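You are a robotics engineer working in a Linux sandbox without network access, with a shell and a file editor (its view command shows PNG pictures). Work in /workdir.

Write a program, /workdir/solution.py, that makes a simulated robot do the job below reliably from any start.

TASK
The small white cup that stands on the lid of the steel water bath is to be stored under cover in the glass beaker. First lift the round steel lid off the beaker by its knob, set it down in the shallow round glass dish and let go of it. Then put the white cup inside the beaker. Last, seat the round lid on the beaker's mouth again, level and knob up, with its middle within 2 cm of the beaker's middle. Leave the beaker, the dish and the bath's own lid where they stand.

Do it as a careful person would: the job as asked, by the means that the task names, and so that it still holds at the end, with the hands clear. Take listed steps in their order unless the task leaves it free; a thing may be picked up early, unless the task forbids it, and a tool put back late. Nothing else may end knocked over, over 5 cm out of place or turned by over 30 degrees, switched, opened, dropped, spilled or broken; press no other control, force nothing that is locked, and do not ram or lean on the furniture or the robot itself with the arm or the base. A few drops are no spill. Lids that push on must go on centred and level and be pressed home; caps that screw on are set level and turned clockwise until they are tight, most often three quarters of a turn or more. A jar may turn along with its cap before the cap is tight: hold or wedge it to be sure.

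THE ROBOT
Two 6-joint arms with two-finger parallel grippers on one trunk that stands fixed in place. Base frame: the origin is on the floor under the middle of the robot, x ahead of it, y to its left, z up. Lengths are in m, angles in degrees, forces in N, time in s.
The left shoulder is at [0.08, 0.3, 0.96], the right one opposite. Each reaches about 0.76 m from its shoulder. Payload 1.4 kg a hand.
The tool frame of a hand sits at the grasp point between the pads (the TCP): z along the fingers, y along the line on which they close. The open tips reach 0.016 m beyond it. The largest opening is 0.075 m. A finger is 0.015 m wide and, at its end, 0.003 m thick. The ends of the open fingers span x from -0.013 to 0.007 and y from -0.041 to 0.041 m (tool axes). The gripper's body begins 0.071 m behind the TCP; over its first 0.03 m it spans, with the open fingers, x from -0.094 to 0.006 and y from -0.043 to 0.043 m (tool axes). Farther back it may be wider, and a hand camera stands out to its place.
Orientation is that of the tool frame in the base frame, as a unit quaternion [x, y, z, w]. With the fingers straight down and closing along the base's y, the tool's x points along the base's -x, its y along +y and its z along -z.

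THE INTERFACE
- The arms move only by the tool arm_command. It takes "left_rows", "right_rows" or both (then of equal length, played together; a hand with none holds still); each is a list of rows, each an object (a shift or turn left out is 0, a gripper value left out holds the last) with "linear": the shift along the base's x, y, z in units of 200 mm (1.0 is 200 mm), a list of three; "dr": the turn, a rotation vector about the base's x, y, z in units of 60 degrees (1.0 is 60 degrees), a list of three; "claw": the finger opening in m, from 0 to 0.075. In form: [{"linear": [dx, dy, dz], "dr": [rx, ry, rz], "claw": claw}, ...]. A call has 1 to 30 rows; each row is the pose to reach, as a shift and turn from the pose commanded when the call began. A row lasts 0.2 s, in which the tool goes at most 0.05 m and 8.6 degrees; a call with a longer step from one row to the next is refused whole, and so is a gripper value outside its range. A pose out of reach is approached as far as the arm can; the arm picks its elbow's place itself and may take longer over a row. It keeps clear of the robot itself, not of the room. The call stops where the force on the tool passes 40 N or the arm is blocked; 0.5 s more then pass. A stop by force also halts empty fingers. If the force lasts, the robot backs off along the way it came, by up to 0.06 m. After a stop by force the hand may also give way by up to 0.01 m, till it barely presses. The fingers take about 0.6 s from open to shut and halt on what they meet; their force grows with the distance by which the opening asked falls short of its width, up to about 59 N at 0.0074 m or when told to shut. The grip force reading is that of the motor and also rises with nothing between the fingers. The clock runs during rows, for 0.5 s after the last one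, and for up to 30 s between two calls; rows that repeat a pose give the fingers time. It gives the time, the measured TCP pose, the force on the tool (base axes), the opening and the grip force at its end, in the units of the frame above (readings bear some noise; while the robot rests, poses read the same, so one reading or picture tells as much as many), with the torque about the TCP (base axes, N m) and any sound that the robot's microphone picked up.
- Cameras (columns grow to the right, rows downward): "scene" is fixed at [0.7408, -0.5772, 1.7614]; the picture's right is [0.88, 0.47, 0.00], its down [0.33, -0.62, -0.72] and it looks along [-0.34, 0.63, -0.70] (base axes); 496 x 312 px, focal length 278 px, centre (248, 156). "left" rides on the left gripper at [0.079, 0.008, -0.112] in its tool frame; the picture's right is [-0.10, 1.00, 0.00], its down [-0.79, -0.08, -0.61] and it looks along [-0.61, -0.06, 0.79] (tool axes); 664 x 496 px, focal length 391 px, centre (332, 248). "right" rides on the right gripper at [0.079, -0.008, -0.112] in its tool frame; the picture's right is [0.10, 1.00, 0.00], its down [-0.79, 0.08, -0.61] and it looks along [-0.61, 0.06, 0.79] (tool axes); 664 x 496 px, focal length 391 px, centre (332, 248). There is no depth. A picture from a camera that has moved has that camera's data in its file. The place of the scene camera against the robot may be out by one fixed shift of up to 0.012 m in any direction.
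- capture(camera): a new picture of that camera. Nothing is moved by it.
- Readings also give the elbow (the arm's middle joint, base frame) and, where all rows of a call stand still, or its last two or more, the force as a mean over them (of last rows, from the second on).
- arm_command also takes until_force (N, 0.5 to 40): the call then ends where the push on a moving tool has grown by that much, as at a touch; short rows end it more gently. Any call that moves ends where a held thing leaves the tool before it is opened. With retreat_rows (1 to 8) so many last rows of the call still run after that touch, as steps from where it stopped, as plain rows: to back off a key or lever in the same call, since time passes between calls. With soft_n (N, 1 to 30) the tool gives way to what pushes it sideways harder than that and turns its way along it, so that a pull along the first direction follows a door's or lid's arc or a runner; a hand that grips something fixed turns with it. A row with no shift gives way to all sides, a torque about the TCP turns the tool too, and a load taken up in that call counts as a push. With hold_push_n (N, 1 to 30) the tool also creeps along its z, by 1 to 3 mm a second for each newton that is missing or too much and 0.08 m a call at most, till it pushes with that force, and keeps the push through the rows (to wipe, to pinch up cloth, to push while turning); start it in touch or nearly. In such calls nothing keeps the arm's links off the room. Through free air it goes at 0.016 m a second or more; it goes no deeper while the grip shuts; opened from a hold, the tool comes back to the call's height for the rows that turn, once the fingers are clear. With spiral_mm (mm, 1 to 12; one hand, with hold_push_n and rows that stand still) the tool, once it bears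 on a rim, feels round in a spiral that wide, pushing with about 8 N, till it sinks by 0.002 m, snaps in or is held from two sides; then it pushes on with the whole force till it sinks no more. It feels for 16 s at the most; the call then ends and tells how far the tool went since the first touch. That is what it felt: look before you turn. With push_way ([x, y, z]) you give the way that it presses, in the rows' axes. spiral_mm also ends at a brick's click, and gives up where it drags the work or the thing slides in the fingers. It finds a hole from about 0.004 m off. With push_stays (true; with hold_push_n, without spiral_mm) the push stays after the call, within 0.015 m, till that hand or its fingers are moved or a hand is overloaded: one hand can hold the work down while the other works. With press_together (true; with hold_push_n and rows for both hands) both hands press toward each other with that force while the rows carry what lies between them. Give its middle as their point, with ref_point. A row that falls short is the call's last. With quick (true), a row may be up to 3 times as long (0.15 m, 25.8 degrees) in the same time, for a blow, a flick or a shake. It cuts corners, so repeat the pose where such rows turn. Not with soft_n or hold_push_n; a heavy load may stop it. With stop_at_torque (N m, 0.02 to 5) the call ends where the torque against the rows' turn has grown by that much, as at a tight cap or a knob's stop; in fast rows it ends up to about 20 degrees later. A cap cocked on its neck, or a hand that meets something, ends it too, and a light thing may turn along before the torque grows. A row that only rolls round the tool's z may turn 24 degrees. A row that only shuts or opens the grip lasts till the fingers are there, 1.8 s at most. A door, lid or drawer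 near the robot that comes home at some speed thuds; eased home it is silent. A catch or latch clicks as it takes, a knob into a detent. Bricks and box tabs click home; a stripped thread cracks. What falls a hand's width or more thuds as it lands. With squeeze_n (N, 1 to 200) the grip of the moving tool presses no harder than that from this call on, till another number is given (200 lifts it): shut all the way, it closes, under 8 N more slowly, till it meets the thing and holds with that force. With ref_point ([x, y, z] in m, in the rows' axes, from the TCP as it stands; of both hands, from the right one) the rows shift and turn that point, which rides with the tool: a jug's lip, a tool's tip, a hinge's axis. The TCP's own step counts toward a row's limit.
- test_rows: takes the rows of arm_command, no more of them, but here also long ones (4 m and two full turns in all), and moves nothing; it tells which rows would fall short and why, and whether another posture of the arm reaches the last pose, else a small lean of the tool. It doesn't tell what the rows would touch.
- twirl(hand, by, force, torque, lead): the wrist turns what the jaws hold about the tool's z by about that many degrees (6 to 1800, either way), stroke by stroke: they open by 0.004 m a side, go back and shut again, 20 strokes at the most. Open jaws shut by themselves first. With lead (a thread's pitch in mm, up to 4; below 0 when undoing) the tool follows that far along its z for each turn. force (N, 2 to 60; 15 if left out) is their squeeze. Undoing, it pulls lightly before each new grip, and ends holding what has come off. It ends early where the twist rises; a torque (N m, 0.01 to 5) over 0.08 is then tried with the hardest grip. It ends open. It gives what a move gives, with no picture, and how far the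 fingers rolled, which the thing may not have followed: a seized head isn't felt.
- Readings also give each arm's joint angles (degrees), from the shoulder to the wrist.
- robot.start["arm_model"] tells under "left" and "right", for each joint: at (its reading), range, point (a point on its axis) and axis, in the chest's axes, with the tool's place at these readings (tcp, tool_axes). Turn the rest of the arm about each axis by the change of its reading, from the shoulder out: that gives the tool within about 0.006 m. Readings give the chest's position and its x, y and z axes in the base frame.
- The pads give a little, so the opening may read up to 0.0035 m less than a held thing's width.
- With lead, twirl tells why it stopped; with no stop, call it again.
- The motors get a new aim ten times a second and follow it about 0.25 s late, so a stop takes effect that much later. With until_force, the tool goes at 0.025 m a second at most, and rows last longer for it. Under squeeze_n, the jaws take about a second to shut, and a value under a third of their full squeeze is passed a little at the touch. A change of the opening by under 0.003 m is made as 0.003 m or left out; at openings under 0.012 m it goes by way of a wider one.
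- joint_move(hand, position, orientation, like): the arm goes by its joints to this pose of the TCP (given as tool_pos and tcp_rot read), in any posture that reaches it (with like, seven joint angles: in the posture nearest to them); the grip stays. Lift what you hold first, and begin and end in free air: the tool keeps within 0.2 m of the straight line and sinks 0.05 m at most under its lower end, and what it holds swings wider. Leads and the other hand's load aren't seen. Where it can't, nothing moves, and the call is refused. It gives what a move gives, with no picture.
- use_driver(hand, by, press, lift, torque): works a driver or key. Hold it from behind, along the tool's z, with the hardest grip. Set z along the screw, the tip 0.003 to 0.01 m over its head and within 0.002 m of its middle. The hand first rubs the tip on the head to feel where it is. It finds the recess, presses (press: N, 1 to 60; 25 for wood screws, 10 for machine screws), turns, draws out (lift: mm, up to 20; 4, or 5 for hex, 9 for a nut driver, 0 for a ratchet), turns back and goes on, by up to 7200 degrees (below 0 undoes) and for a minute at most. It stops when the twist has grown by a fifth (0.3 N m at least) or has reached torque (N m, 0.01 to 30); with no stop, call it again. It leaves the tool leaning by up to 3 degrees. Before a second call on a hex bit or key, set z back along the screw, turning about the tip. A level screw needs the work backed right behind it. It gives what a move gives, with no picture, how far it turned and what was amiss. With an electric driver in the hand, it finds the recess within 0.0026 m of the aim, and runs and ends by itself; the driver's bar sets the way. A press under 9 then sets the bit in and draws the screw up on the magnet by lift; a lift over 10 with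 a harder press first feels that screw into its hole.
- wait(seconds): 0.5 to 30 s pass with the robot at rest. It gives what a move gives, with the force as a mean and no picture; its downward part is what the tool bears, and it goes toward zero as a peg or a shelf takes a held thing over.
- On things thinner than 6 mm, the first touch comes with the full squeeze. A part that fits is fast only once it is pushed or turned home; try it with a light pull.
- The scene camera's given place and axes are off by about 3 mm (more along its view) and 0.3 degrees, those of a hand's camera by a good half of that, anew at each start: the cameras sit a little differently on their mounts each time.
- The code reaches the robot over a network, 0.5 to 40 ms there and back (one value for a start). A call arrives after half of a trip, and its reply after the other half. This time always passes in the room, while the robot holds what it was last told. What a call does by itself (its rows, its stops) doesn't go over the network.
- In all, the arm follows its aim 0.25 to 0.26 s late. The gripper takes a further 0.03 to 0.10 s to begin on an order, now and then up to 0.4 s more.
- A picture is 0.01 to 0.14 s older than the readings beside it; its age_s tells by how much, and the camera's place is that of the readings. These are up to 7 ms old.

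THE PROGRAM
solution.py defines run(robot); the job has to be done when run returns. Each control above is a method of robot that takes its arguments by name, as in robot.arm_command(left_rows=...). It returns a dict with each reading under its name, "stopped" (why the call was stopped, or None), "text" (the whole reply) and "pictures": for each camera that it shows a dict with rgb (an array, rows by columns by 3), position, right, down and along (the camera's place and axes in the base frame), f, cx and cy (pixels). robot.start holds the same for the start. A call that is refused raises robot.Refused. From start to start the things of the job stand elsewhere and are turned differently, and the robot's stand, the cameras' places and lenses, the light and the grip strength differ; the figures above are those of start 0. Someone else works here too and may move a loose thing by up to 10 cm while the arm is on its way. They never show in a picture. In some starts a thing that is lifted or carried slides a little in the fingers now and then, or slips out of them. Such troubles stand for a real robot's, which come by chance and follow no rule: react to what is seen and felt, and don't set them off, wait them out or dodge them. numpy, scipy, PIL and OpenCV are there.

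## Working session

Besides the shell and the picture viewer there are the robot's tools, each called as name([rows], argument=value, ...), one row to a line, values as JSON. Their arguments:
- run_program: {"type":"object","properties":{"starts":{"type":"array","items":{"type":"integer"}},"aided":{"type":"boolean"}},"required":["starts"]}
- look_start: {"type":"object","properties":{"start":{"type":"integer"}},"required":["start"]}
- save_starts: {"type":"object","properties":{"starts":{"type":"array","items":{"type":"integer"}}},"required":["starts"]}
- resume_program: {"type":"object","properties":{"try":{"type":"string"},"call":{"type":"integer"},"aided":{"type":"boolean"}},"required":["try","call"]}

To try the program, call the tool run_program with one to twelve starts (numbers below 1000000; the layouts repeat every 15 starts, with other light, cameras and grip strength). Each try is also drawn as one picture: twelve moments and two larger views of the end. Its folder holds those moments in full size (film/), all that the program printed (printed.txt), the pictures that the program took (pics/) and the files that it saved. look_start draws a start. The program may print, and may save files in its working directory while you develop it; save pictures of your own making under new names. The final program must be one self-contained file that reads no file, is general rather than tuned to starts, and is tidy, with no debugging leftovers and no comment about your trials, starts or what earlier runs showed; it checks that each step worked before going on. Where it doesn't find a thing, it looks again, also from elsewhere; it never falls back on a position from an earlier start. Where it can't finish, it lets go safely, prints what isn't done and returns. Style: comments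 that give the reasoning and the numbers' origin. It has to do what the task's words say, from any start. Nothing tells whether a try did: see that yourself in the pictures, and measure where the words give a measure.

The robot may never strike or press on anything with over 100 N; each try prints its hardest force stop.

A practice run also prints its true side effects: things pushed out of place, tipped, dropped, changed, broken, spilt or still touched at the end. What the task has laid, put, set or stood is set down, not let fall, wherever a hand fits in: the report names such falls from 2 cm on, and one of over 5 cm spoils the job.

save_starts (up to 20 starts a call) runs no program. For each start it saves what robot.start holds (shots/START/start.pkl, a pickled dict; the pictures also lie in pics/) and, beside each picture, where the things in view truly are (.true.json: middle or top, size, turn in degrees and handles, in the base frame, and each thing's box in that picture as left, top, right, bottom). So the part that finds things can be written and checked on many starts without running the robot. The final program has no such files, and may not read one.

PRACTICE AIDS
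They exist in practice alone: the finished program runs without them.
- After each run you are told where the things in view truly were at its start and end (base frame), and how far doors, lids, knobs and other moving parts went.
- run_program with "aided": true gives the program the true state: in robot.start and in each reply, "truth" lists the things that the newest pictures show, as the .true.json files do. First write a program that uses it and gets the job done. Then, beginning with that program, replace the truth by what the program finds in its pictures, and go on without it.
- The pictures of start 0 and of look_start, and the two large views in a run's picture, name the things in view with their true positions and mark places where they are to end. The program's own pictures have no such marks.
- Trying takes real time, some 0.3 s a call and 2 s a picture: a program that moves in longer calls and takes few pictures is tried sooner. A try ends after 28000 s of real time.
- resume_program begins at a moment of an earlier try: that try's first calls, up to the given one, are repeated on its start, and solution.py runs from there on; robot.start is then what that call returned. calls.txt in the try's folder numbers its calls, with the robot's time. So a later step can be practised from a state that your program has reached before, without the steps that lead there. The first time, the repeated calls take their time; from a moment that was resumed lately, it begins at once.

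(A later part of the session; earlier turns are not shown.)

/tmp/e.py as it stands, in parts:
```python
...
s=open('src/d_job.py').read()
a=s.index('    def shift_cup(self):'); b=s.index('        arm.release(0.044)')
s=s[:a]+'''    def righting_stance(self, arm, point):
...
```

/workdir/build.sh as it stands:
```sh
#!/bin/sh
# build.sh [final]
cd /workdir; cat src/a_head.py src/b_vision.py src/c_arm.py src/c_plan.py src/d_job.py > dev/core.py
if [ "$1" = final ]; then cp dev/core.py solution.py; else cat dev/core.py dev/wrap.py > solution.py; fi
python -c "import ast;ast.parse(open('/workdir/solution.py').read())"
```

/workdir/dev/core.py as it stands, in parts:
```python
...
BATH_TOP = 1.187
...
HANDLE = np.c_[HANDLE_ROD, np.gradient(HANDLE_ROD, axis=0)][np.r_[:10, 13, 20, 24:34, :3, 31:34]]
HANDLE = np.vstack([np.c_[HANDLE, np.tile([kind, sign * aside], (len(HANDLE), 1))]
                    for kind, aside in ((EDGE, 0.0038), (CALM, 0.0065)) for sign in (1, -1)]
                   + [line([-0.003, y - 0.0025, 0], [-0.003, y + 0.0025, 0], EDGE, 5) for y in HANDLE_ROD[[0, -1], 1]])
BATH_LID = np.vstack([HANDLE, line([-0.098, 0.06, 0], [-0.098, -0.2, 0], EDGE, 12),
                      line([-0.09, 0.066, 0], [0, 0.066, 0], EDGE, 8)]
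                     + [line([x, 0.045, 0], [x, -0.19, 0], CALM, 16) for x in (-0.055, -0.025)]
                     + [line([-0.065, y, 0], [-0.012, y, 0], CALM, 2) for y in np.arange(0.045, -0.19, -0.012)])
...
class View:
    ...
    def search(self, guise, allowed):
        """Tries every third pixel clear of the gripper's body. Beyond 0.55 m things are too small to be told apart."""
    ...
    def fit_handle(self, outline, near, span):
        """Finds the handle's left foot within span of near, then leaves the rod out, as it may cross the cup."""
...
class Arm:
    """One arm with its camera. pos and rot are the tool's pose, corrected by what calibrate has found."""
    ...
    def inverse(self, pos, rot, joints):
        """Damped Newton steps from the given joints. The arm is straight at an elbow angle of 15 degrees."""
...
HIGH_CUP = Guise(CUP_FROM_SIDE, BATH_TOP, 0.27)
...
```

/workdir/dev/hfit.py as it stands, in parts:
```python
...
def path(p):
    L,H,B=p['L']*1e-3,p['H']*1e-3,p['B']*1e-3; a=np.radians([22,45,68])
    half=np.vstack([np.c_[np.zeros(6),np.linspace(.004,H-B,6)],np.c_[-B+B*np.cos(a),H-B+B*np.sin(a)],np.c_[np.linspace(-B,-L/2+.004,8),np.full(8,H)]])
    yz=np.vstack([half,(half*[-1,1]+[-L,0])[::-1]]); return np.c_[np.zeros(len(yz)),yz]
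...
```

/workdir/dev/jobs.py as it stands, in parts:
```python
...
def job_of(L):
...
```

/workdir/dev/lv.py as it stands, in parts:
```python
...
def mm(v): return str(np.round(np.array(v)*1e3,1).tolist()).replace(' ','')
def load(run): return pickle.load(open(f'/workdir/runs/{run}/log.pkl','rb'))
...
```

View /workdir/dev/a.png

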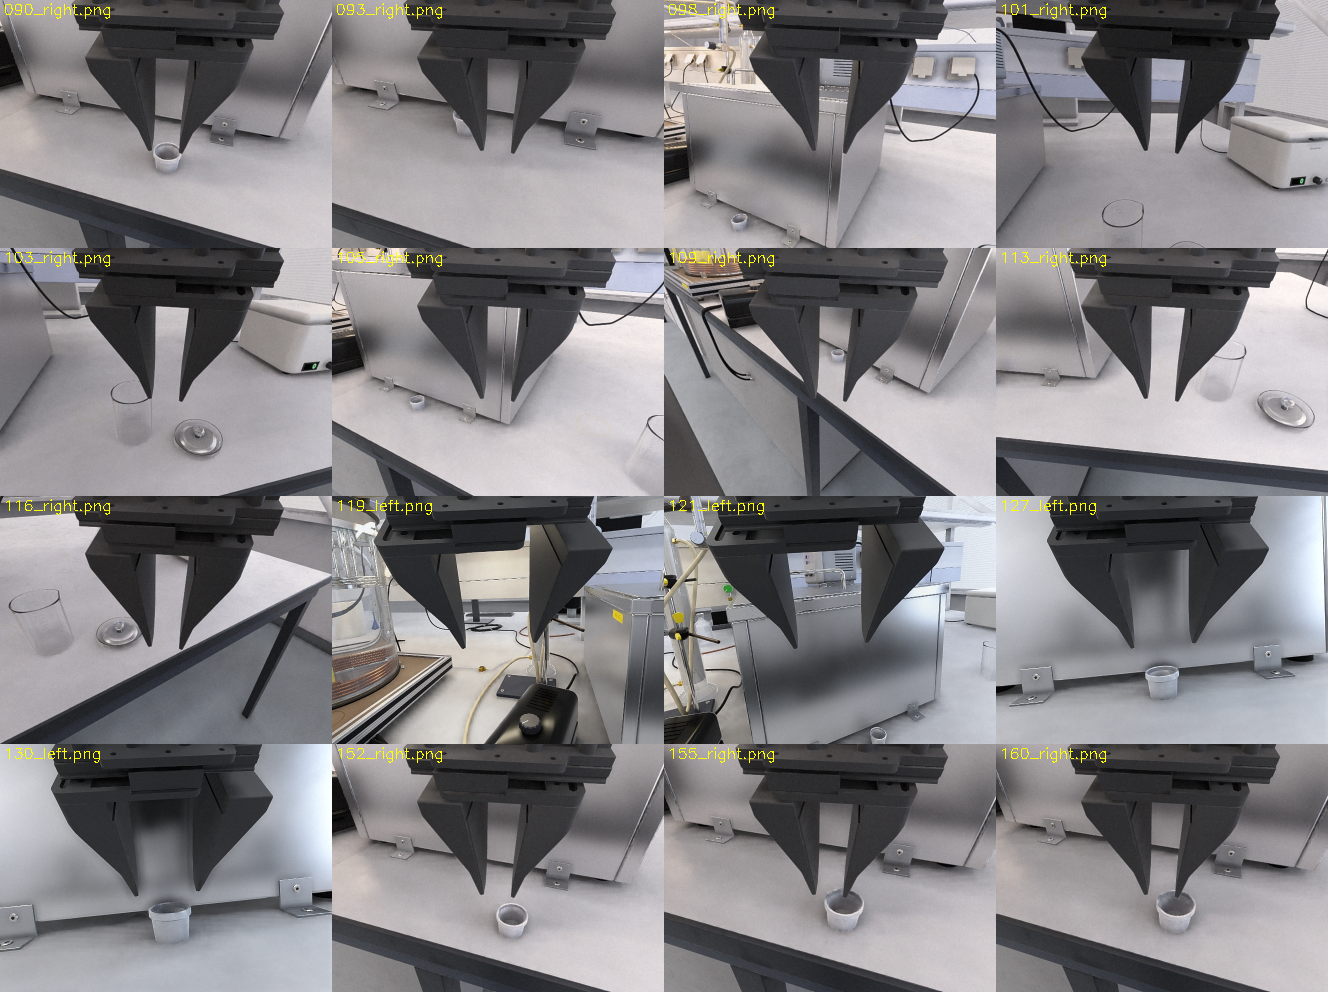

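run_program(starts=[135,136,137,138,139,140,141,142,143,144,145,146])

```text
start 135: the program ran to its end; ended at 177 s after 122 calls; force stops 0; side effects: none; picture: runs/046_start135/film.png
truly, at the start (base frame, m): plug middle [0.593, -0.172, 1.008], turned -115.0 degrees; petri dish middle [0.447, -0.264, 0.907], turned 127.0 degrees; small white cup middle [0.619, 0.335, 1.198], turned -90.0 degrees; lab beaker middle [0.594, -0.17, 0.947], turned -115.0 degrees; air pump middle [0.483, 0.504, 0.949], turned -15.0 degrees; outer rig lead middle [0.384, 0.697, 0.781]; inner rig lead middle [0.387, 0.722, 0.779]
truly, at the end (base frame, m): plug middle [0.592, -0.173, 1.008], turned -114.0 degrees; petri dish middle [0.447, -0.263, 0.907], turned 127.0 degrees; small white cup middle [0.606, -0.177, 0.915], turned -91.0 degrees; lab beaker middle [0.594, -0.17, 0.947], turned -115.0 degrees; air pump middle [0.483, 0.504, 0.949], turned -15.0 degrees; steel bath lid middle [0.615, 0.16, 1.207], turned -90.0 degrees; rotameter valve middle [0.61, 0.403, 1.288], turned to 0.0 degrees (shut 0.0, open 270.0)
truly, parts that move: rotameter valve turns from 0 (shut) to 270 (open) degrees: 0 at the start, 0 to 0 on the way, 0 at the end; air pump knob turns from 0 (shut) to 270 (open) degrees: 0 at the start, 0 to 0 on the way, 0 at the end; upper boss thumb screw turns from 0 (shut) to 180 (open) degrees: -0 at the start, -0 to -0 on the way, -0 at the end; centre boss thumb screw turns from 0 (shut) to 180 (open) degrees: -0 at the start, -0 to -0 on the way, -0 at the end; lower boss thumb screw turns from 0 (shut) to 180 (open) degrees: -0 at the start, -0 to -0 on the way, -0 at the end; lower boss wing screw turns from 0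 (shut) to 180 (open) degrees: 0 at the start, 0 to 0 on the way, 0 at the end; upper boss wing screw turns from 0 (shut) to 180 (open) degrees: 0 at the start, 0 to 0 on the way, 0 at the end; centre boss wing screw turns from 0 (shut) to 180 (open) degrees: 0 at the start, 0 to 0 on the way, 0 at the end
Done: the cup is under cover.

start 136: the program ran to its end; ended at 172 s after 126 calls; force stops 0; side effects: none; picture: runs/046_start136/film.png
truly, at the start (base frame, m): plug middle [0.464, -0.189, 1.008], turned -140.0 degrees; petri dish middle [0.474, -0.405, 0.907], turned 120.0 degrees; small white cup middle [0.619, 0.335, 1.198], turned -90.0 degrees; lab beaker middle [0.465, -0.188, 0.947], turned -139.0 degrees; air pump middle [0.483, 0.504, 0.949], turned -15.0 degrees
truly, at the end (base frame, m): plug middle [0.464, -0.189, 1.008], turned -140.0 degrees; petri dish middle [0.474, -0.406, 0.907], turned 120.0 degrees; small white cup middle [0.474, -0.193, 0.915], turned -80.0 degrees; lab beaker middle [0.466, -0.188, 0.947], turned -140.0 degrees; steel bath lid middle [0.615, 0.16, 1.207], turned -90.0 degrees; rotameter valve middle [0.61, 0.403, 1.288], turned to 0.0 degrees (shut 0.0, open 270.0)
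truly, parts that move: rotameter valve turns from 0 (shut) to 270 (open) degrees: 0 at the start, 0 to 0 on the way, 0 at the end; air pump knob turns from 0 (shut) to 270 (open) degrees: 0 at the start, 0 to 0 on the way, 0 at the end; centre boss thumb screw turns from 0 (shut) to 180 (open) degrees: -0 at the start, -0 to -0 on the way, -0 at the end; upper boss thumb screw turns from 0 (shut) to 180 (open) degrees: -0 at the start, -0 to -0 on the way, -0 at the end; lower boss thumb screw turns from 0 (shut) to 180 (open) degrees: -0 at the start, -0 to -0 on the way, -0 at the end; lower boss wing screw turns from 0 (shut) to 180 (open) degrees: 0 at the start, 0 to 0 on the way, 0 at the end; upper boss wing screw turns from 0 (shut) to 180 (open) degrees: 0 at the start, 0 to 0 on the way, 0 at the end; centre boss wing screw turns from 0 (shut) to 180 (open) degrees: 0 at the start, 0 to 0 on the way, 0 at the end
Done: the cup is under cover.

start 137: the program ran to its end; ended at 189 s after 141 calls; force stops 0; side effects: none; picture: runs/046_start137/film.png
truly, at the start (base frame, m): plug middle [0.514, -0.16, 1.008], turned -122.0 degrees; petri dish middle [0.534, -0.368, 0.907], turned 72.0 degrees; small white cup middle [0.619, 0.335, 1.198], turned -90.0 degrees; lab beaker middle [0.515, -0.158, 0.947], turned -122.0 degrees; air pump middle [0.483, 0.504, 0.949], turned -15.0 degrees; air pump knob middle [0.468, 0.503, 1.004], turned to 0.0 degrees (shut 0.0, open 270.0); outer rig lead middle [0.384, 0.697, 0.781]; inner rig lead middle [0.387, 0.722, 0.779]
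truly, at the end (base frame, m): plug middle [0.515, -0.161, 1.008], turned -123.0 degrees; petri dish middle [0.534, -0.37, 0.907], turned 72.0 degrees; small white cup middle [0.53, -0.162, 0.915], turned -106.0 degrees; lab beaker middle [0.517, -0.159, 0.947], turned -125.0 degrees; air pump knob middle [0.468, 0.503, 1.004], turned to 0.0 degrees (shut 0.0, open 270.0); air pump middle [0.483, 0.504, 0.949], turned -15.0 degrees; steel bath lid middle [0.615, 0.16, 1.207], turned -90.0 degrees; rotameter valve middle [0.61, 0.403, 1.288], turned to 0.0 degrees (shut 0.0, open 270.0)
truly, parts that move: air pump knob turns from 0 (shut) to 270 (open) degrees: 0 at the start, 0 to 0 on the way, 0 at the end; rotameter valve turns from 0 (shut) to 270 (open) degrees: 0 at the start, 0 to 0 on the way, 0 at the end; upper boss thumb screw turns from 0 (shut) to 180 (open) degrees: -0 at the start, -0 to -0 on the way, -0 at the end; centre boss thumb screw turns from 0 (shut) to 180 (open) degrees: -0 at the start, -0 to -0 on the way, -0 at the end; upper boss wing screw turns from 0 (shut) to 180 (open) degrees: 0 at the start, 0 to 0 on the way, 0 at the end; lower boss wing screw turns from 0 (shut) to 180 (open) degrees: 0 at the start, 0 to 0 on the way, 0 at the end; centre boss wing screw turns from 0 (shut) to 180 (open) degrees: 0 at the start, 0 to 0 on the way, 0 at the end; lower boss thumb screw turns from 0 (shut) to 180 (open) degrees: -0 at the start, -0 to -0 on the way, -0 at the end
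Trouble: the cup has been moved.
Done: the cup is under cover.

start 138: the program ran to its end; ended at 177 s after 126 calls; force stops 0; side effects: none; picture: runs/046_start138/film.png
truly, at the start (base frame, m): plug middle [0.554, -0.229, 1.008], turned 95.0 degrees; petri dish middle [0.56, -0.372, 0.907], turned 5.0 degrees; small white cup middle [0.619, 0.335, 1.198], turned -90.0 degrees; lab beaker middle [0.554, -0.231, 0.947], turned 95.0 degrees; air pump middle [0.483, 0.504, 0.949], turned -15.0 degrees; air pump knob middle [0.468, 0.503, 1.004], turned to 0.0 degrees (shut 0.0, open 270.0); outer rig lead middle [0.384, 0.697, 0.781]; inner rig lead middle [0.387, 0.722, 0.779]
truly, at the end (base frame, m): plug middle [0.553, -0.233, 1.008], turned 95.0 degrees; petri dish middle [0.56, -0.372, 0.907], turned 5.0 degrees; small white cup middle [0.563, -0.236, 0.915], turned -104.0 degrees; lab beaker middle [0.555, -0.233, 0.947], turned 94.0 degrees; air pump knob middle [0.468, 0.503, 1.004], turned to 0.0 degrees (shut 0.0, open 270.0); air pump middle [0.483, 0.504, 0.949], turned -15.0 degrees; steel bath lid middle [0.615, 0.16, 1.207], turned -90.0 degrees; rotameter valve middle [0.61, 0.403, 1.288], turned to 0.0 degrees (shut 0.0, open 270.0)
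truly, parts that move: air pump knob turns from 0 (shut) to 270 (open) degrees: 0 at the start, 0 to 0 on the way, 0 at the end; rotameter valve turns from 0 (shut) to 270 (open) degrees: 0 at the start, 0 to 0 on the way, 0 at the end; centre boss thumb screw turns from 0 (shut) to 180 (open) degrees: -0 at the start, -0 to -0 on the way, -0 at the end; upper boss thumb screw turns from 0 (shut) to 180 (open) degrees: -0 at the start, -0 to -0 on the way, -0 at the end; upper boss wing screw turns from 0 (shut) to 180 (open) degrees: 0 at the start, 0 to 0 on the way, 0 at the end; lower boss wing screw turns from 0 (shut) to 180 (open) degrees: 0 at the start, 0 to 0 on the way, 0 at the end; centre boss wing screw turns from 0 (shut) to 180 (open) degrees: 0 at the start, 0 to 0 on the way, 0 at the end; warming bath switch turns from -10 (shut) to 10 (open) degrees: 10 at the start, 10 to 10 on the way, 10 at the end
Done: the cup is under cover.

start 139: the program ran to its end; ended at 178 s after 124 calls; force stops 0; side effects: none; picture: runs/046_start139/film.png
truly, at the start (base frame, m): plug middle [0.516, -0.089, 1.008], turned 9.0 degrees; petri dish middle [0.373, -0.208, 0.907], turned -36.0 degrees; small white cup middle [0.569, 0.385, 1.198], turned -90.0 degrees; lab beaker middle [0.514, -0.089, 0.947], turned 9.0 degrees; steel bath lid middle [0.565, 0.21, 1.207], turned -90.0 degrees; air pump middle [0.433, 0.554, 0.949], turned -15.0 degrees; rotameter valve middle [0.56, 0.453, 1.288], turned to 0.0 degrees (shut 0.0, open 270.0)
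truly, at the end (base frame, m): plug middle [0.516, -0.089, 1.008], turned 9.0 degrees; petri dish middle [0.373, -0.207, 0.907], turned -35.0 degrees; small white cup middle [0.527, -0.09, 0.915], turned -88.0 degrees; lab beaker middle [0.515, -0.088, 0.947], turned 9.0 degrees; steel bath lid middle [0.565, 0.21, 1.207], turned -90.0 degrees; rotameter valve middle [0.56, 0.453, 1.288], turned to 0.0 degrees (shut 0.0, open 270.0); air pump middle [0.433, 0.554, 0.949], turned -15.0 degrees
truly, parts that move: rotameter valve turns from 0 (shut) to 270 (open) degrees: 0 at the start, 0 to 0 on the way, 0 at the end; air pump knob turns from 0 (shut) to 270 (open) degrees: 0 at the start, 0 to 0 on the way, 0 at the end; warming bath switch turns from -10 (shut) to 10 (open) degrees: 10 at the start, 10 to 10 on the way, 10 at the end; warming bath temperature knob turns from 0 (shut) to 270 (open) degrees: 98 at the start, 98 to 98 on the way, 98 at the end; centre boss thumb screw turns from 0 (shut) to 180 (open) degrees: -0 at the start, -0 to -0 on the way, -0 at the end; lower boss wing screw turns from 0 (shut) to 180 (open) degrees: 0 at the start, 0 to 0 on the way, 0 at the end; lower boss thumb screw turns from 0 (shut) to 180 (open) degrees: -0 at the start, -0 to -0 on the way, -0 at the end; centre boss wing screw turns from 0 (shut) to 180 (open) degrees: 0 at the start, 0 to 0 on the way, 0 at the end
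Done: the cup is under cover.

start 140: the program ran to its end; ended at 183 s after 136 calls; force stops 0; side effects: none; picture: runs/046_start140/film.png
truly, at the start (base frame, m): plug middle [0.527, -0.103, 1.008], turned 127.0 degrees; petri dish middle [0.392, -0.236, 0.907], turned 23.0 degrees; small white cup middle [0.569, 0.435, 1.198], turned -90.0 degrees; lab beaker middle [0.528, -0.104, 0.947], turned 127.0 degrees; steel bath lid middle [0.565, 0.26, 1.207], turned -90.0 degrees; air pump middle [0.433, 0.604, 0.949], turned -15.0 degrees; rotameter valve middle [0.56, 0.503, 1.288], turned to 0.0 degrees (shut 0.0, open 270.0)
truly, at the end (base frame, m): plug middle [0.524, -0.105, 1.008], turned 128.0 degrees; petri dish middle [0.392, -0.236, 0.907], turned 23.0 degrees; small white cup middle [0.539, -0.11, 0.915], turned -78.0 degrees; lab beaker middle [0.528, -0.104, 0.947], turned 127.0 degrees; steel bath lid middle [0.565, 0.26, 1.207], turned -90.0 degrees; rotameter valve middle [0.56, 0.503, 1.288], turned to 0.0 degrees (shut 0.0, open 270.0); air pump middle [0.433, 0.604, 0.949], turned -15.0 degrees
truly, parts that move: rotameter valve turns from 0 (shut) to 270 (open) degrees: 0 at the start, 0 to 0 on the way, 0 at the end; warming bath switch turns from -10 (shut) to 10 (open) degrees: 10 at the start, 10 to 10 on the way, 10 at the end; lower boss wing screw turns from 0 (shut) to 180 (open) degrees: 0 at the start, 0 to 0 on the way, 0 at the end; lower boss thumb screw turns from 0 (shut) to 180 (open) degrees: -0 at the start, -0 to -0 on the way, -0 at the end; warming bath temperature knob turns from 0 (shut) to 270 (open) degrees: 98 at the start, 98 to 98 on the way, 98 at the end; centre boss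 thumb screw turns from 0 (shut) to 180 (open) degrees: -0 at the start, -0 to -0 on the way, -0 at the end; upper boss thumb screw turns from 0 (shut) to 180 (open) degrees: -0 at the start, -0 to -0 on the way, -0 at the end; centre boss wing screw turns from 0 (shut) to 180 (open) degrees: 0 at the start, 0 to 0 on the way, 0 at the end
Done: the cup is under cover.

start 141: the program ran to its end; ended at 168 s after 115 calls; force stops 0; side effects: none; picture: runs/046_start141/film.png
truly, at the start (base frame, m): plug middle [0.454, -0.244, 1.008], turned 62.0 degrees; petri dish middle [0.596, -0.353, 0.907], turned -56.0 degrees; small white cup middle [0.619, 0.335, 1.198], turned -90.0 degrees; lab beaker middle [0.453, -0.246, 0.947], turned 63.0 degrees; air pump middle [0.483, 0.504, 0.949], turned -15.0 degrees; air pump knob middle [0.468, 0.503, 1.004], turned to 0.0 degrees (shut 0.0, open 270.0); outer rig lead middle [0.384, 0.697, 0.781]; inner rig lead middle [0.387, 0.722, 0.779]
truly, at the end (base frame, m): plug middle [0.454, -0.246, 1.008], turned 63.0 degrees; petri dish middle [0.596, -0.353, 0.907], turned -56.0 degrees; small white cup middle [0.467, -0.255, 0.915], turned -95.0 degrees; lab beaker middle [0.455, -0.246, 0.947], turned 63.0 degrees; air pump knob middle [0.468, 0.503, 1.004], turned to 0.0 degrees (shut 0.0, open 270.0); air pump middle [0.483, 0.504, 0.949], turned -15.0 degrees; steel bath lid middle [0.615, 0.16, 1.207], turned -90.0 degrees; rotameter valve middle [0.61, 0.403, 1.288], turned to 0.0 degrees (shut 0.0, open 270.0)
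truly, parts that move: air pump knob turns from 0 (shut) to 270 (open) degrees: 0 at the start, 0 to 0 on the way, 0 at the end; rotameter valve turns from 0 (shut) to 270 (open) degrees: 0 at the start, 0 to 0 on the way, 0 at the end; centre boss thumb screw turns from 0 (shut) to 180 (open) degrees: -0 at the start, -0 to -0 on the way, -0 at the end; upper boss thumb screw turns from 0 (shut) to 180 (open) degrees: -0 at the start, -0 to -0 on the way, -0 at the end; upper boss wing screw turns from 0 (shut) to 180 (open) degrees: 0 at the start, 0 to 0 on the way, 0 at the end; lower boss wing screw turns from 0 (shut) to 180 (open) degrees: 0 at the start, 0 to 0 on the way, 0 at the end; warming bath switch turns from -10 (shut) to 10 (open) degrees: 10 at the start, 10 to 10 on the way, 10 at the end; lower boss thumb screw turns from 0 (shut) to 180 (open) degrees: -0 at the start, -0 to -0 on the way, -0 at the end
Done: the cup is under cover.

start 142: the program ran to its end; ended at 184 s after 132 calls; force stops 0; side effects: none; picture: runs/046_start142/film.png
truly, at the start (base frame, m): plug middle [0.513, -0.386, 1.008], turned 111.0 degrees; petri dish middle [0.467, -0.498, 0.907], turned -93.0 degrees; small white cup middle [0.619, 0.235, 1.198], turned -90.0 degrees; lab beaker middle [0.514, -0.388, 0.947], turned 111.0 degrees; air pump middle [0.483, 0.404, 0.949], turned -15.0 degrees; air pump knob middle [0.468, 0.403, 1.004], turned to 0.0 degrees (shut 0.0, open 270.0); outer rig lead middle [0.384, 0.597, 0.781]; inner rig lead middle [0.387, 0.622, 0.779]; beige pump hose middle [0.661, 0.537, 0.913]
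truly, at the end (base frame, m): plug middle [0.514, -0.386, 1.008], turned 111.0 degrees; petri dish middle [0.467, -0.5, 0.907], turned -94.0 degrees; small white cup middle [0.517, -0.395, 0.915], turned -94.0 degrees; lab beaker middle [0.515, -0.387, 0.947], turned 111.0 degrees; air pump knob middle [0.468, 0.403, 1.004], turned to 0.0 degrees (shut 0.0, open 270.0); air pump middle [0.483, 0.404, 0.949], turned -15.0 degrees; rotameter valve middle [0.61, 0.303, 1.288], turned to 0.0 degrees (shut 0.0, open 270.0); steel bath lid middle [0.615, 0.06, 1.207], turned -90.0 degrees; lower boss thumb screw middle [0.702, 0.388, 1.114], turned to -0.0 degrees (shut 0.0, open 180.0); centre boss thumb screw middle [0.702, 0.388, 1.226], turned to -0.0 degrees (shut 0.0, open 180.0)
truly, parts that move: air pump knob turns from 0 (shut) to 270 (open) degrees: 0 at the start, 0 to 0 on the way, 0 at the end; rotameter valve turns from 0 (shut) to 270 (open) degrees: 0 at the start, 0 to 0 on the way, 0 at the end; lower boss thumb screw turns from 0 (shut) to 180 (open) degrees: -0 at the start, -0 to -0 on the way, -0 at the end; centre boss thumb screw turns from 0 (shut) to 180 (open) degrees: -0 at the start, -0 to -0 on the way, -0 at the end; upper boss thumb screw turns from 0 (shut) to 180 (open) degrees: -0 at the start, -0 to -0 on the way, -0 at the end; upper boss wing screw turns from 0 (shut) to 180 (open) degrees: 0 at the start, 0 to 0 on the way, 0 at the end; lower boss wing screw turns from 0 (shut) to 180 (open) degrees: 0 at the start, 0 to 0 on the way, 0 at the end; centre boss wing screw turns from 0 (shut) to 180 (open) degrees: 0 at the start, 0 to 0 on the way, 0 at the end
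Trouble: the handle of the bath's lid is not made out.
Done: the cup is under cover.

start 143: the program ran to its end; ended at 174 s after 125 calls; force stops 0; side effects: none; picture: runs/046_start143/film.png
truly, at the start (base frame, m): plug middle [0.519, -0.132, 1.008], turned -120.0 degrees; petri dish middle [0.579, -0.313, 0.907], turned -53.0 degrees; small white cup middle [0.619, 0.335, 1.198], turned -90.0 degrees; lab beaker middle [0.52, -0.13, 0.947], turned -120.0 degrees; air pump middle [0.483, 0.504, 0.949], turned -15.0 degrees; outer rig lead middle [0.384, 0.697, 0.781]; inner rig lead middle [0.387, 0.722, 0.779]
truly, at the end (base frame, m): plug middle [0.52, -0.133, 1.008], turned -127.0 degrees; petri dish middle [0.579, -0.313, 0.907], turned -53.0 degrees; small white cup middle [0.532, -0.137, 0.915], turned -96.0 degrees; lab beaker middle [0.521, -0.131, 0.947], turned -120.0 degrees; air pump middle [0.483, 0.504, 0.949], turned -15.0 degrees; steel bath lid middle [0.615, 0.16, 1.207], turned -90.0 degrees; rotameter valve middle [0.61, 0.403, 1.288], turned to 0.0 degrees (shut 0.0, open 270.0)
truly, parts that move: rotameter valve turns from 0 (shut) to 270 (open) degrees: 0 at the start, 0 to 0 on the way, 0 at the end; air pump knob turns from 0 (shut) to 270 (open) degrees: 0 at the start, 0 to 0 on the way, 0 at the end; upper boss thumb screw turns from 0 (shut) to 180 (open) degrees: -0 at the start, -0 to -0 on the way, -0 at the end; centre boss thumb screw turns from 0 (shut) to 180 (open) degrees: -0 at the start, -0 to -0 on the way, -0 at the end; upper boss wing screw turns from 0 (shut) to 180 (open) degrees: 0 at the start, 0 to 0 on the way, 0 at the end; lower boss wing screw turns from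 0 (shut) to 180 (open) degrees: 0 at the start, 0 to 0 on the way, 0 at the end; centre boss wing screw turns from 0 (shut) to 180 (open) degrees: 0 at the start, 0 to 0 on the way, 0 at the end; warming bath switch turns from -10 (shut) to 10 (open) degrees: 10 at the start, 10 to 10 on the way, 10 at the end
Done: the cup is under cover.

start 144: the program ran to its end; ended at 218 s after 152 calls; force stops 0; side effects: none; picture: runs/046_start144/film.png
truly, at the start (base frame, m): plug middle [0.504, -0.114, 1.008], turned 4.0 degrees; petri dish middle [0.384, -0.216, 0.907], turned -41.0 degrees; small white cup middle [0.569, 0.385, 1.198], turned -90.0 degrees; lab beaker middle [0.502, -0.114, 0.947], turned 4.0 degrees; steel bath lid middle [0.565, 0.21, 1.207], turned -90.0 degrees; air pump middle [0.433, 0.554, 0.949], turned -15.0 degrees; rotameter valve middle [0.56, 0.453, 1.288], turned to 0.0 degrees (shut 0.0, open 270.0)
truly, at the end (base frame, m): plug middle [0.505, -0.114, 1.008], turned 20.0 degrees; petri dish middle [0.383, -0.217, 0.907], turned -42.0 degrees; small white cup middle [0.515, -0.119, 0.915], turned -79.0 degrees; lab beaker middle [0.504, -0.114, 0.947], turned 4.0 degrees; steel bath lid middle [0.565, 0.21, 1.207], turned -90.0 degrees; rotameter valve middle [0.56, 0.453, 1.288], turned to 0.0 degrees (shut 0.0, open 270.0); air pump middle [0.433, 0.554, 0.949], turned -15.0 degrees
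truly, parts that move: rotameter valve turns from 0 (shut) to 270 (open) degrees: 0 at the start, 0 to 0 on the way, 0 at the end; lower boss thumb screw turns from 0 (shut) to 180 (open) degrees: -0 at the start, -0 to -0 on the way, -0 at the end; air pump knob turns from 0 (shut) to 270 (open) degrees: 0 at the start, 0 to 0 on the way, 0 at the end; warming bath switch turns from -10 (shut) to 10 (open) degrees: 10 at the start, 10 to 10 on the way, 10 at the end; lower boss wing screw turns from 0 (shut) to 180 (open) degrees: 0 at the start, 0 to 0 on the way, 0 at the end; warming bath temperature knob turns from 0 (shut) to 270 (open) degrees: 98 at the start, 98 to 98 on the way, 98 at the end; centre boss thumb screw turns from 0 (shut) to 180 (open) degrees: -0 at the start, -0 to -0 on the way, -0 at the end; upper boss thumb screw turns from 0 (shut) to 180 (open) degrees: -0 at the start, -0 to -0 on the way, -0 at the end
Trouble: the lid has slipped out of the fingers.
Done: the cup is under cover.

start 145: the program ran to its end; ended at 176 s after 129 calls; force stops 0; side effects: none; picture: runs/046_start145/film.png
truly, at the start (base frame, m): plug middle [0.466, -0.143, 1.008], turned -177.0 degrees; petri dish middle [0.511, -0.297, 0.907], turned -151.0 degrees; small white cup middle [0.619, 0.335, 1.198], turned -90.0 degrees; lab beaker middle [0.468, -0.143, 0.947], turned -177.0 degrees; air pump middle [0.483, 0.504, 0.949], turned -15.0 degrees; air pump knob middle [0.468, 0.503, 1.004], turned to 0.0 degrees (shut 0.0, open 270.0); outer rig lead middle [0.384, 0.697, 0.781]
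truly, at the end (base frame, m): plug middle [0.466, -0.142, 1.008], turned -177.0 degrees; petri dish middle [0.511, -0.296, 0.907], turned -151.0 degrees; small white cup middle [0.471, -0.145, 0.915], turned -80.0 degrees; lab beaker middle [0.469, -0.142, 0.947], turned -178.0 degrees; air pump knob middle [0.468, 0.503, 1.004], turned to 0.0 degrees (shut 0.0, open 270.0); air pump middle [0.483, 0.504, 0.949], turned -15.0 degrees; steel bath lid middle [0.615, 0.16, 1.207], turned -90.0 degrees; rotameter valve middle [0.61, 0.403, 1.288], turned to 0.0 degrees (shut 0.0, open 270.0)
truly, parts that move: air pump knob turns from 0 (shut) to 270 (open) degrees: 0 at the start, 0 to 0 on the way, 0 at the end; rotameter valve turns from 0 (shut) to 270 (open) degrees: 0 at the start, 0 to 0 on the way, 0 at the end; upper boss thumb screw turns from 0 (shut) to 180 (open) degrees: -0 at the start, -0 to -0 on the way, -0 at the end; centre boss thumb screw turns from 0 (shut) to 180 (open) degrees: -0 at the start, -0 to -0 on the way, -0 at the end; upper boss wing screw turns from 0 (shut) to 180 (open) degrees: 0 at the start, 0 to 0 on the way, 0 at the end; lower boss thumb screw turns from 0 (shut) to 180 (open) degrees: -0 at the start, -0 to -0 on the way, -0 at the end; lower boss wing screw turns from 0 (shut) to 180 (open) degrees: 0 at the start, 0 to 0 on the way, 0 at the end; centre boss wing screw turns from 0 (shut) to 180 (open) degrees: 0 at the start, 0 to 0 on the way, 0 at the end
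Done: the cup is under cover.

start 146: the program ran to its end; ended at 177 s after 131 calls; force stops 0; side effects: none; picture: runs/046_start146/film.png
truly, at the start (base frame, m): plug middle [0.419, -0.167, 1.008], turned 99.0 degrees; petri dish middle [0.433, -0.401, 0.907], turned 38.0 degrees; small white cup middle [0.569, 0.285, 1.198], turned -90.0 degrees; lab beaker middle [0.419, -0.169, 0.947], turned 99.0 degrees; air pump middle [0.433, 0.454, 0.949], turned -15.0 degrees; steel bath lid middle [0.565, 0.11, 1.207], turned -90.0 degrees; rotameter valve middle [0.56, 0.353, 1.288], turned to 0.0 degrees (shut 0.0, open 270.0); lower boss thumb screw middle [0.652, 0.438, 1.114], turned to -0.0 degrees (shut 0.0, open 180.0); lower boss wing screw middle [0.673, 0.435, 1.151], turned to 0.0 degrees (shut 0.0, open 180.0); centre boss thumb screw middle [0.652, 0.438, 1.226], turned to -0.0 degrees (shut 0.0, open 180.0)
truly, at the end (base frame, m): plug middle [0.422, -0.167, 1.008], turned 110.0 degrees; petri dish middle [0.433, -0.403, 0.907], turned 38.0 degrees; small white cup middle [0.426, -0.178, 0.915], turned -80.0 degrees; lab beaker middle [0.421, -0.169, 0.947], turned 99.0 degrees; air pump middle [0.433, 0.454, 0.949], turned -15.0 degrees; rotameter valve middle [0.56, 0.353, 1.288], turned to 0.0 degrees (shut 0.0, open 270.0); steel bath lid middle [0.565, 0.11, 1.207], turned -90.0 degrees; lower boss thumb screw middle [0.652, 0.438, 1.114], turned to -0.0 degrees (shut 0.0, open 180.0); centre boss thumb screw middle [0.652, 0.438, 1.226], turned to -0.0 degrees (shut 0.0, open 180.0); lower boss wing screw middle [0.673, 0.435, 1.151], turned to 0.0 degrees (shut 0.0, open 180.0)
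truly, parts that move: rotameter valve turns from 0 (shut) to 270 (open) degrees: 0 at the start, 0 to 0 on the way, 0 at the end; lower boss thumb screw turns from 0 (shut) to 180 (open) degrees: -0 at the start, -0 to -0 on the way, -0 at the end; lower boss wing screw turns from 0 (shut) to 180 (open) degrees: 0 at the start, 0 to 0 on the way, 0 at the end; centre boss thumb screw turns from 0 (shut) to 180 (open) degrees: -0 at the start, -0 to -0 on the way, -0 at the end; air pump knob turns from 0 (shut) to 270 (open) degrees: 0 at the start, 0 to 0 on the way, 0 at the end; upper boss thumb screw turns from 0 (shut) to 180 (open) degrees: -0 at the start, -0 to -0 on the way, -0 at the end; upper boss wing screw turns from 0 (shut) to 180 (open) degrees: 0 at the start, 0 to 0 on the way, 0 at the end; centre boss wing screw turns from 0 (shut) to 180 (open) degrees: 0 at the start, 0 to 0 on the way, 0 at the end
Done: the cup is under cover.
```

```bash
cd /workdir && cat > dev/pics.py <<'E'
import cv2,numpy as np,glob,os,sys
fs=sorted(glob.glob('runs/%s/pics/*_%s.png'%(sys.argv[1],sys.argv[2])))
fs=[f for f in fs if int(sys.argv[3])<=int(os.path.basename(f)[:3])<=int(sys.argv[4])][:12]
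ims=[]
for f in fs:
    im=cv2.resize(cv2.imread(f)[::-1,::-1].copy(),None,fx=.6,fy=.6,interpolation=cv2.INTER_AREA); cv2.putText(im,os.path.basename(f),(3,14),0,.5,(0,255,255),1); ims.append(im)
while len(ims)%3: ims.append(ims[0]*0)
cv2.imwrite('dev/a.png',np.vstack([np.hstack(ims[i:i+3]) for i in range(0,len(ims),3)]))
E
python dev/pics.py 046_start142 left 20 120
```

```text
(no output)
```

View /workdir/dev/a.png

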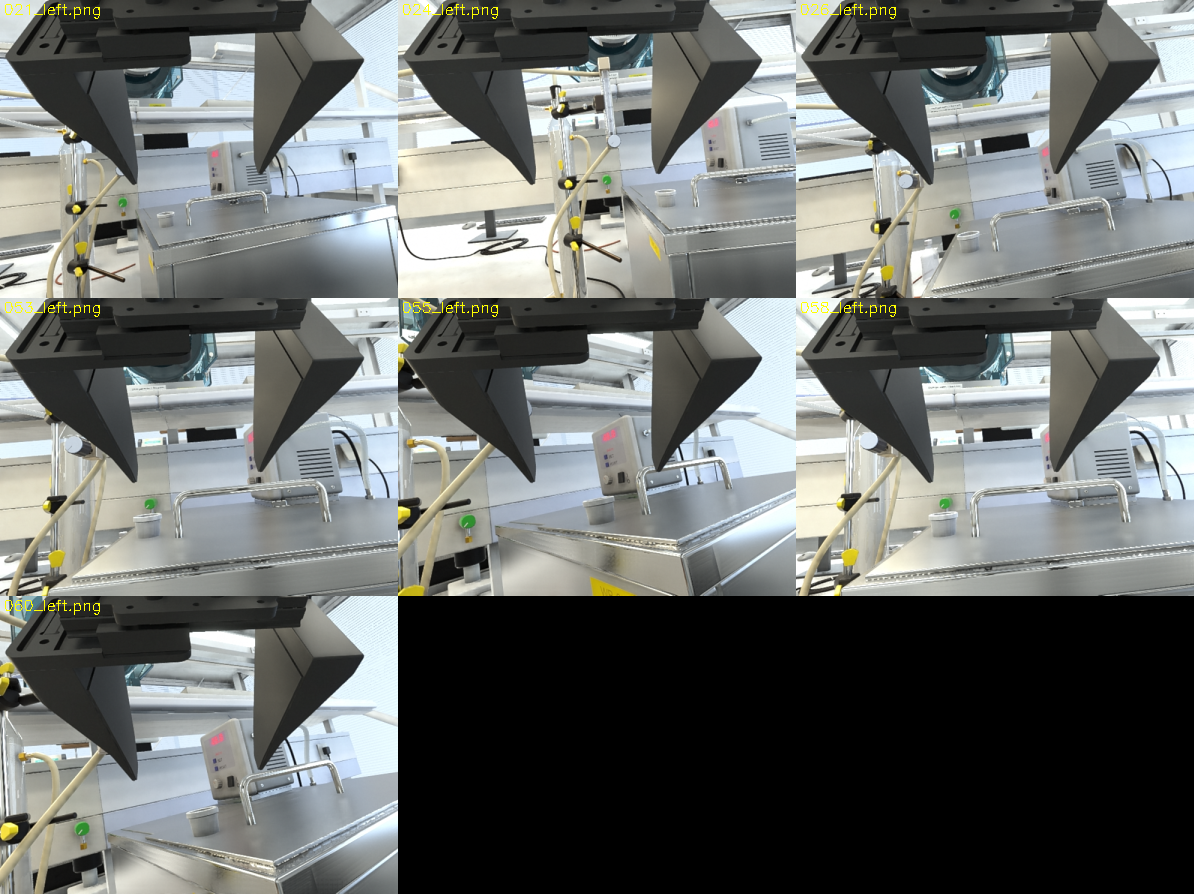

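View /workdir/runs/046_start144/film.png

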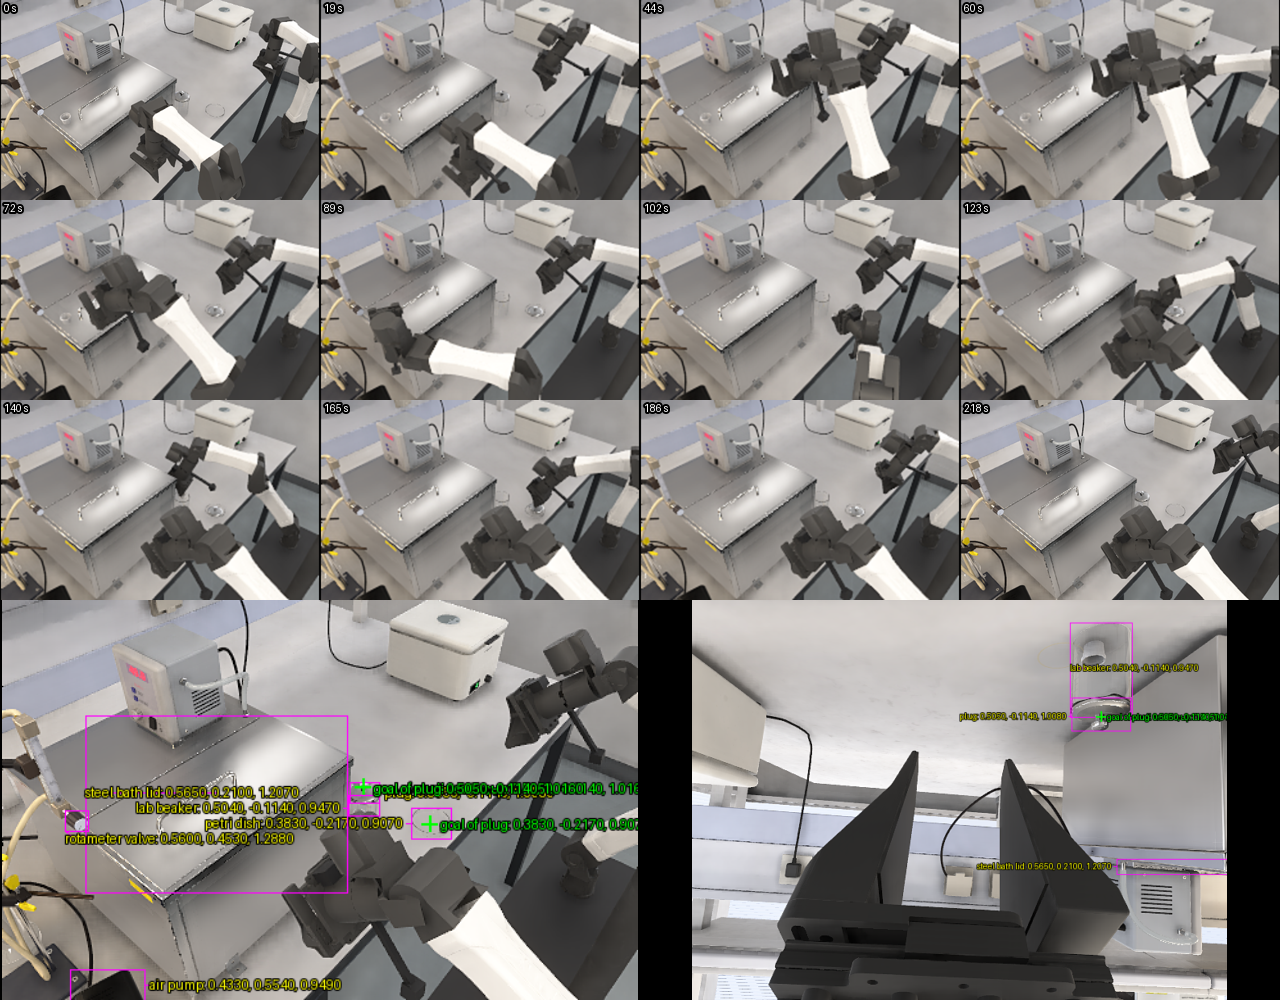

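```bash
cd /workdir && cp solution.py dev/final_v45.py && ./build.sh
```

```text
(no output)
```

run_program(starts=[142], aided=true)

```text
start 142: the program ran to its end; ended at 172 s after 122 calls; force stops 0; side effects: none; picture: runs/047_start142/film.png
truly, at the start (base frame, m): plug middle [0.513, -0.386, 1.008], turned 111.0 degrees; petri dish middle [0.467, -0.498, 0.907], turned -93.0 degrees; small white cup middle [0.619, 0.235, 1.198], turned -90.0 degrees; lab beaker middle [0.514, -0.388, 0.947], turned 111.0 degrees; air pump middle [0.483, 0.404, 0.949], turned -15.0 degrees; air pump knob middle [0.468, 0.403, 1.004], turned to 0.0 degrees (shut 0.0, open 270.0); outer rig lead middle [0.384, 0.597, 0.781]; inner rig lead middle [0.387, 0.622, 0.779]; beige pump hose middle [0.661, 0.537, 0.913]
truly, at the end (base frame, m): plug middle [0.515, -0.385, 1.008], turned 110.0 degrees; petri dish middle [0.467, -0.502, 0.907], turned -93.0 degrees; small white cup middle [0.517, -0.386, 0.915], turned -121.0 degrees; lab beaker middle [0.515, -0.387, 0.947], turned 112.0 degrees; air pump knob middle [0.468, 0.403, 1.004], turned to 0.0 degrees (shut 0.0, open 270.0); air pump middle [0.483, 0.404, 0.949], turned -15.0 degrees; rotameter valve middle [0.61, 0.303, 1.288], turned to 0.0 degrees (shut 0.0, open 270.0); steel bath lid middle [0.615, 0.06, 1.207], turned -90.0 degrees; lower boss thumb screw middle [0.702, 0.388, 1.114], turned to -0.0 degrees (shut 0.0, open 180.0); centre boss thumb screw middle [0.702, 0.388, 1.226], turned to -0.0 degrees (shut 0.0, open 180.0)
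truly, parts that move: air pump knob turns from 0 (shut) to 270 (open) degrees: 0 at the start, 0 to 0 on the way, 0 at the end; rotameter valve turns from 0 (shut) to 270 (open) degrees: 0 at the start, 0 to 0 on the way, 0 at the end; lower boss thumb screw turns from 0 (shut) to 180 (open) degrees: -0 at the start, -0 to -0 on the way, -0 at the end; centre boss thumb screw turns from 0 (shut) to 180 (open) degrees: -0 at the start, -0 to -0 on the way, -0 at the end; upper boss thumb screw turns from 0 (shut) to 180 (open) degrees: -0 at the start, -0 to -0 on the way, -0 at the end; upper boss wing screw turns from 0 (shut) to 180 (open) degrees: 0 at the start, 0 to 0 on the way, 0 at the end; lower boss wing screw turns from 0 (shut) to 180 (open) degrees: 0 at the start, 0 to 0 on the way, 0 at the end; centre boss wing screw turns from 0 (shut) to 180 (open) degrees: 0 at the start, 0 to 0 on the way, 0 at the end
Done: the cup is under cover.
```

```bash
cd /workdir && cp dev/final_v45.py solution.py; python dev/lv.py 047_start142 0 95 | cut -c1-170
```

```text
16s #13 calib right [0.75, 0.06, -1.12] [2.9605, -1.2698, -0.2057]
16s #13 edge 0.362
16s #13 search DISH 0.01 err [289.5,301.2,-0.7]
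16s #13 search DISH 0.63 err [0.6,-5.3,-1.5]
16s #13 search COVERED 0.10 err [-128.1,232.0,1.2]
16s #13 search LID 0.18 err [-129.4,503.6,0.4]
16s #13 search COVERED 0.29 err [2.2,-5.6,-2.2]
16s #13 search LID 0.30 err [-4.9,-5.6,0.5]
16s #13 search COVERED 0.29 err [-0.5,-3.2,-0.3]
16s #13 search LID 0.27 err [-9.0,-2.5,2.3]
16s #13 search COVERED 0.07 err [-129.9,495.9,1.7]
16s #13 search LID 0.15 err [-108.5,535.0,-0.3]
28s #22 calib left [5.12, 0.06, -1.75] [2.0143, -0.8982, 2.0182]
28s #22 handle 0.12 chg [28.4,-102.6,-5.0] err [3.4,-2.6,-5.0] true cup [0.0,0.0,0.0] 0
28s #22 handle 0.07 chg [-1.5,-85.6,-1.6] err [-26.5,14.4,-1.6] true cup [0.0,0.0,0.0] 0
28s #22 handle 0.15 chg [22.2,-95.4,-4.6] err [-2.8,4.6,-4.6] true cup [0.0,0.0,0.0] 0
28s #22 choose right [-5, 32, 0] take_lid
42s #23 right claw 0.05 -> 0.05 0.2
46s #26 track COVERED 0.48 err [0.8,-2.4,-0.8] chg [1.3,0.8,-0.5]
49s #29 track COVERED 0.48 err [-0.6,-2.1,0.5] chg [-1.4,0.3,1.3]
51s #30 right claw 0.0 -> 0.0197 22.1
56s #34 fit_held LID 0.35 err [1.0,-3.6,1.8] tilt [-0.5 -0.4] slid [-0.0,-0.9,4.6]
56s #34 track DISH 0.50 err [0.9,-3.6,0.3] chg [0.2,1.7,1.8]
60s #37 right claw 0.04 -> 0.0394 0.2
62s #39 track LID 0.34 err [1.2,-6.0,0.4] chg [0.3,-3.4,1.1]
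62s #39 fit_held LID 0.39 err [0.7,-6.2,1.1] tilt [-0.9  1.9] slid [-0.5,-0.1,0.7]
65s #42 handle 0.19 chg [5.9,2.2,1.1] err [0.5,6.2,-3.1] true cup [0.0,0.0,0.0] 0
65s #42 search CUP_FRO 0.46 err [5.0,4.8,-4.1]
69s #44 handle 0.31 chg [2.0,-3.1,-0.4] err [2.5,3.1,-3.4] true cup [0.0,0.0,0.0] 0
69s #44 track CUP_FRO 0.43 err [5.9,0.4,-2.6] chg [-1.2,-1.3,0.9]
69s #44 plan [4,-3,0] [-24, 86, 4] 0.037 start [6,-3,11] way [-46,20,80] stroke None room 10
71s #45 left claw 0.037 -> 0.0371 0.1
82s #53 left claw 0.0 -> 0.0292 6.4
```

```bash
cd /workdir && cat > dev/q3.py <<'E'
import sys,json; sys.path.insert(0,'/workdir/dev')
from jobs import *
L=load('047_start142'); J=job_of(L); a=J.left
class R0: start=L[0][1]
raw=Arm(R0,'left')
true=np.array([.619-.024,.235-.035,1.187])
def view(n):
    d=json.load(open(f'/workdir/runs/046_start142/pics/{n:03d}_left.json')); 
    if n==21: print(d)
    rgb=cv2.imread(f'/workdir/runs/046_start142/pics/{n:03d}_left.png')[...,::-1].copy()
    C=Rotation.from_matrix(np.array([d[k] for k in('right','down','along')]).T).as_matrix()
    rot=C@raw.eye_axes.T; pos=np.array(d['position'])-rot@raw.eye
    j=raw.inverse(pos,rot,np.radians([0,10,70,50,90,0.]))
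    return a.view((dict(d,rgb=rgb),j,.075))
fits=[view(n).fit_handle(BATH_LID,np.array([.57,.3,BATH_TOP]),[.1,.2,.012]) for n in (21,24,26)]
for f,s in fits: print(mm(f-true),round(s,3))
feet,scores=map(np.array,zip(*fits)); votes=max((cdist(feet,feet)<.03)*np.maximum(scores,0),key=sum); h=np.average(feet,0,votes); print('survey',mm(h-true))
for n,sp in ((53,[.024,.016,.012]),(55,[.008]*3),(58,[.024,.016,.012]),(60,[.008]*3)):
    v=view(n); f,s=v.fit_handle(HANDLE,h,sp); f2,s2=view(n).fit_handle(HANDLE,true,[.03,.02,.012]); print(n,mm(f-true),round(s,3),'wide',mm(f2-true),round(s2,3))
    if s>.08: h=f
    if n in(53,58): p,s=v.search(HIGH_CUP._replace(height=h[2]),lambda p:(np.abs(p-h-[.01,-.06,0])[:,:2]<[.105,.13]).all(1)); print('   cup',mm(p-true-[.024,.035,0]),round(s,2))
E
python dev/q3.py
```

```text
{'position': [0.2012, 0.3014, 1.279], 'right': [0.2938, 0.9521, 0.0853], 'down': [-0.2024, -0.0253, 0.9789], 'along': [0.9341, -0.3049, 0.1853], 'f': 391.1, 'cx': 332.0, 'cy': 248.0, 'age_s': 0.024}
[-7.7,2.4,-5.0] 0.109
[-15.7,10.4,-3.5] 0.061
[-1.3,3.6,-4.5] 0.158
survey [-6.1,4.5,-4.5]
53 [1.4,4.7,-5.7] 0.204 wide [1.5,4.7,-5.8] 0.2
   cup [4.5,4.3,-4.7] 0.44
55 [1.8,4.9,-6.1] 0.071 wide [-9.2,-3.5,-7.1] 0.065
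58 [-0.5,4.9,-3.4] 0.232 wide [-0.4,4.9,-3.3] 0.23
   cup [5.5,3.4,-4.3] 0.46
60 [1.3,5.1,-4.0] 0.281 wide [1.3,5.1,-4.0] 0.279
```

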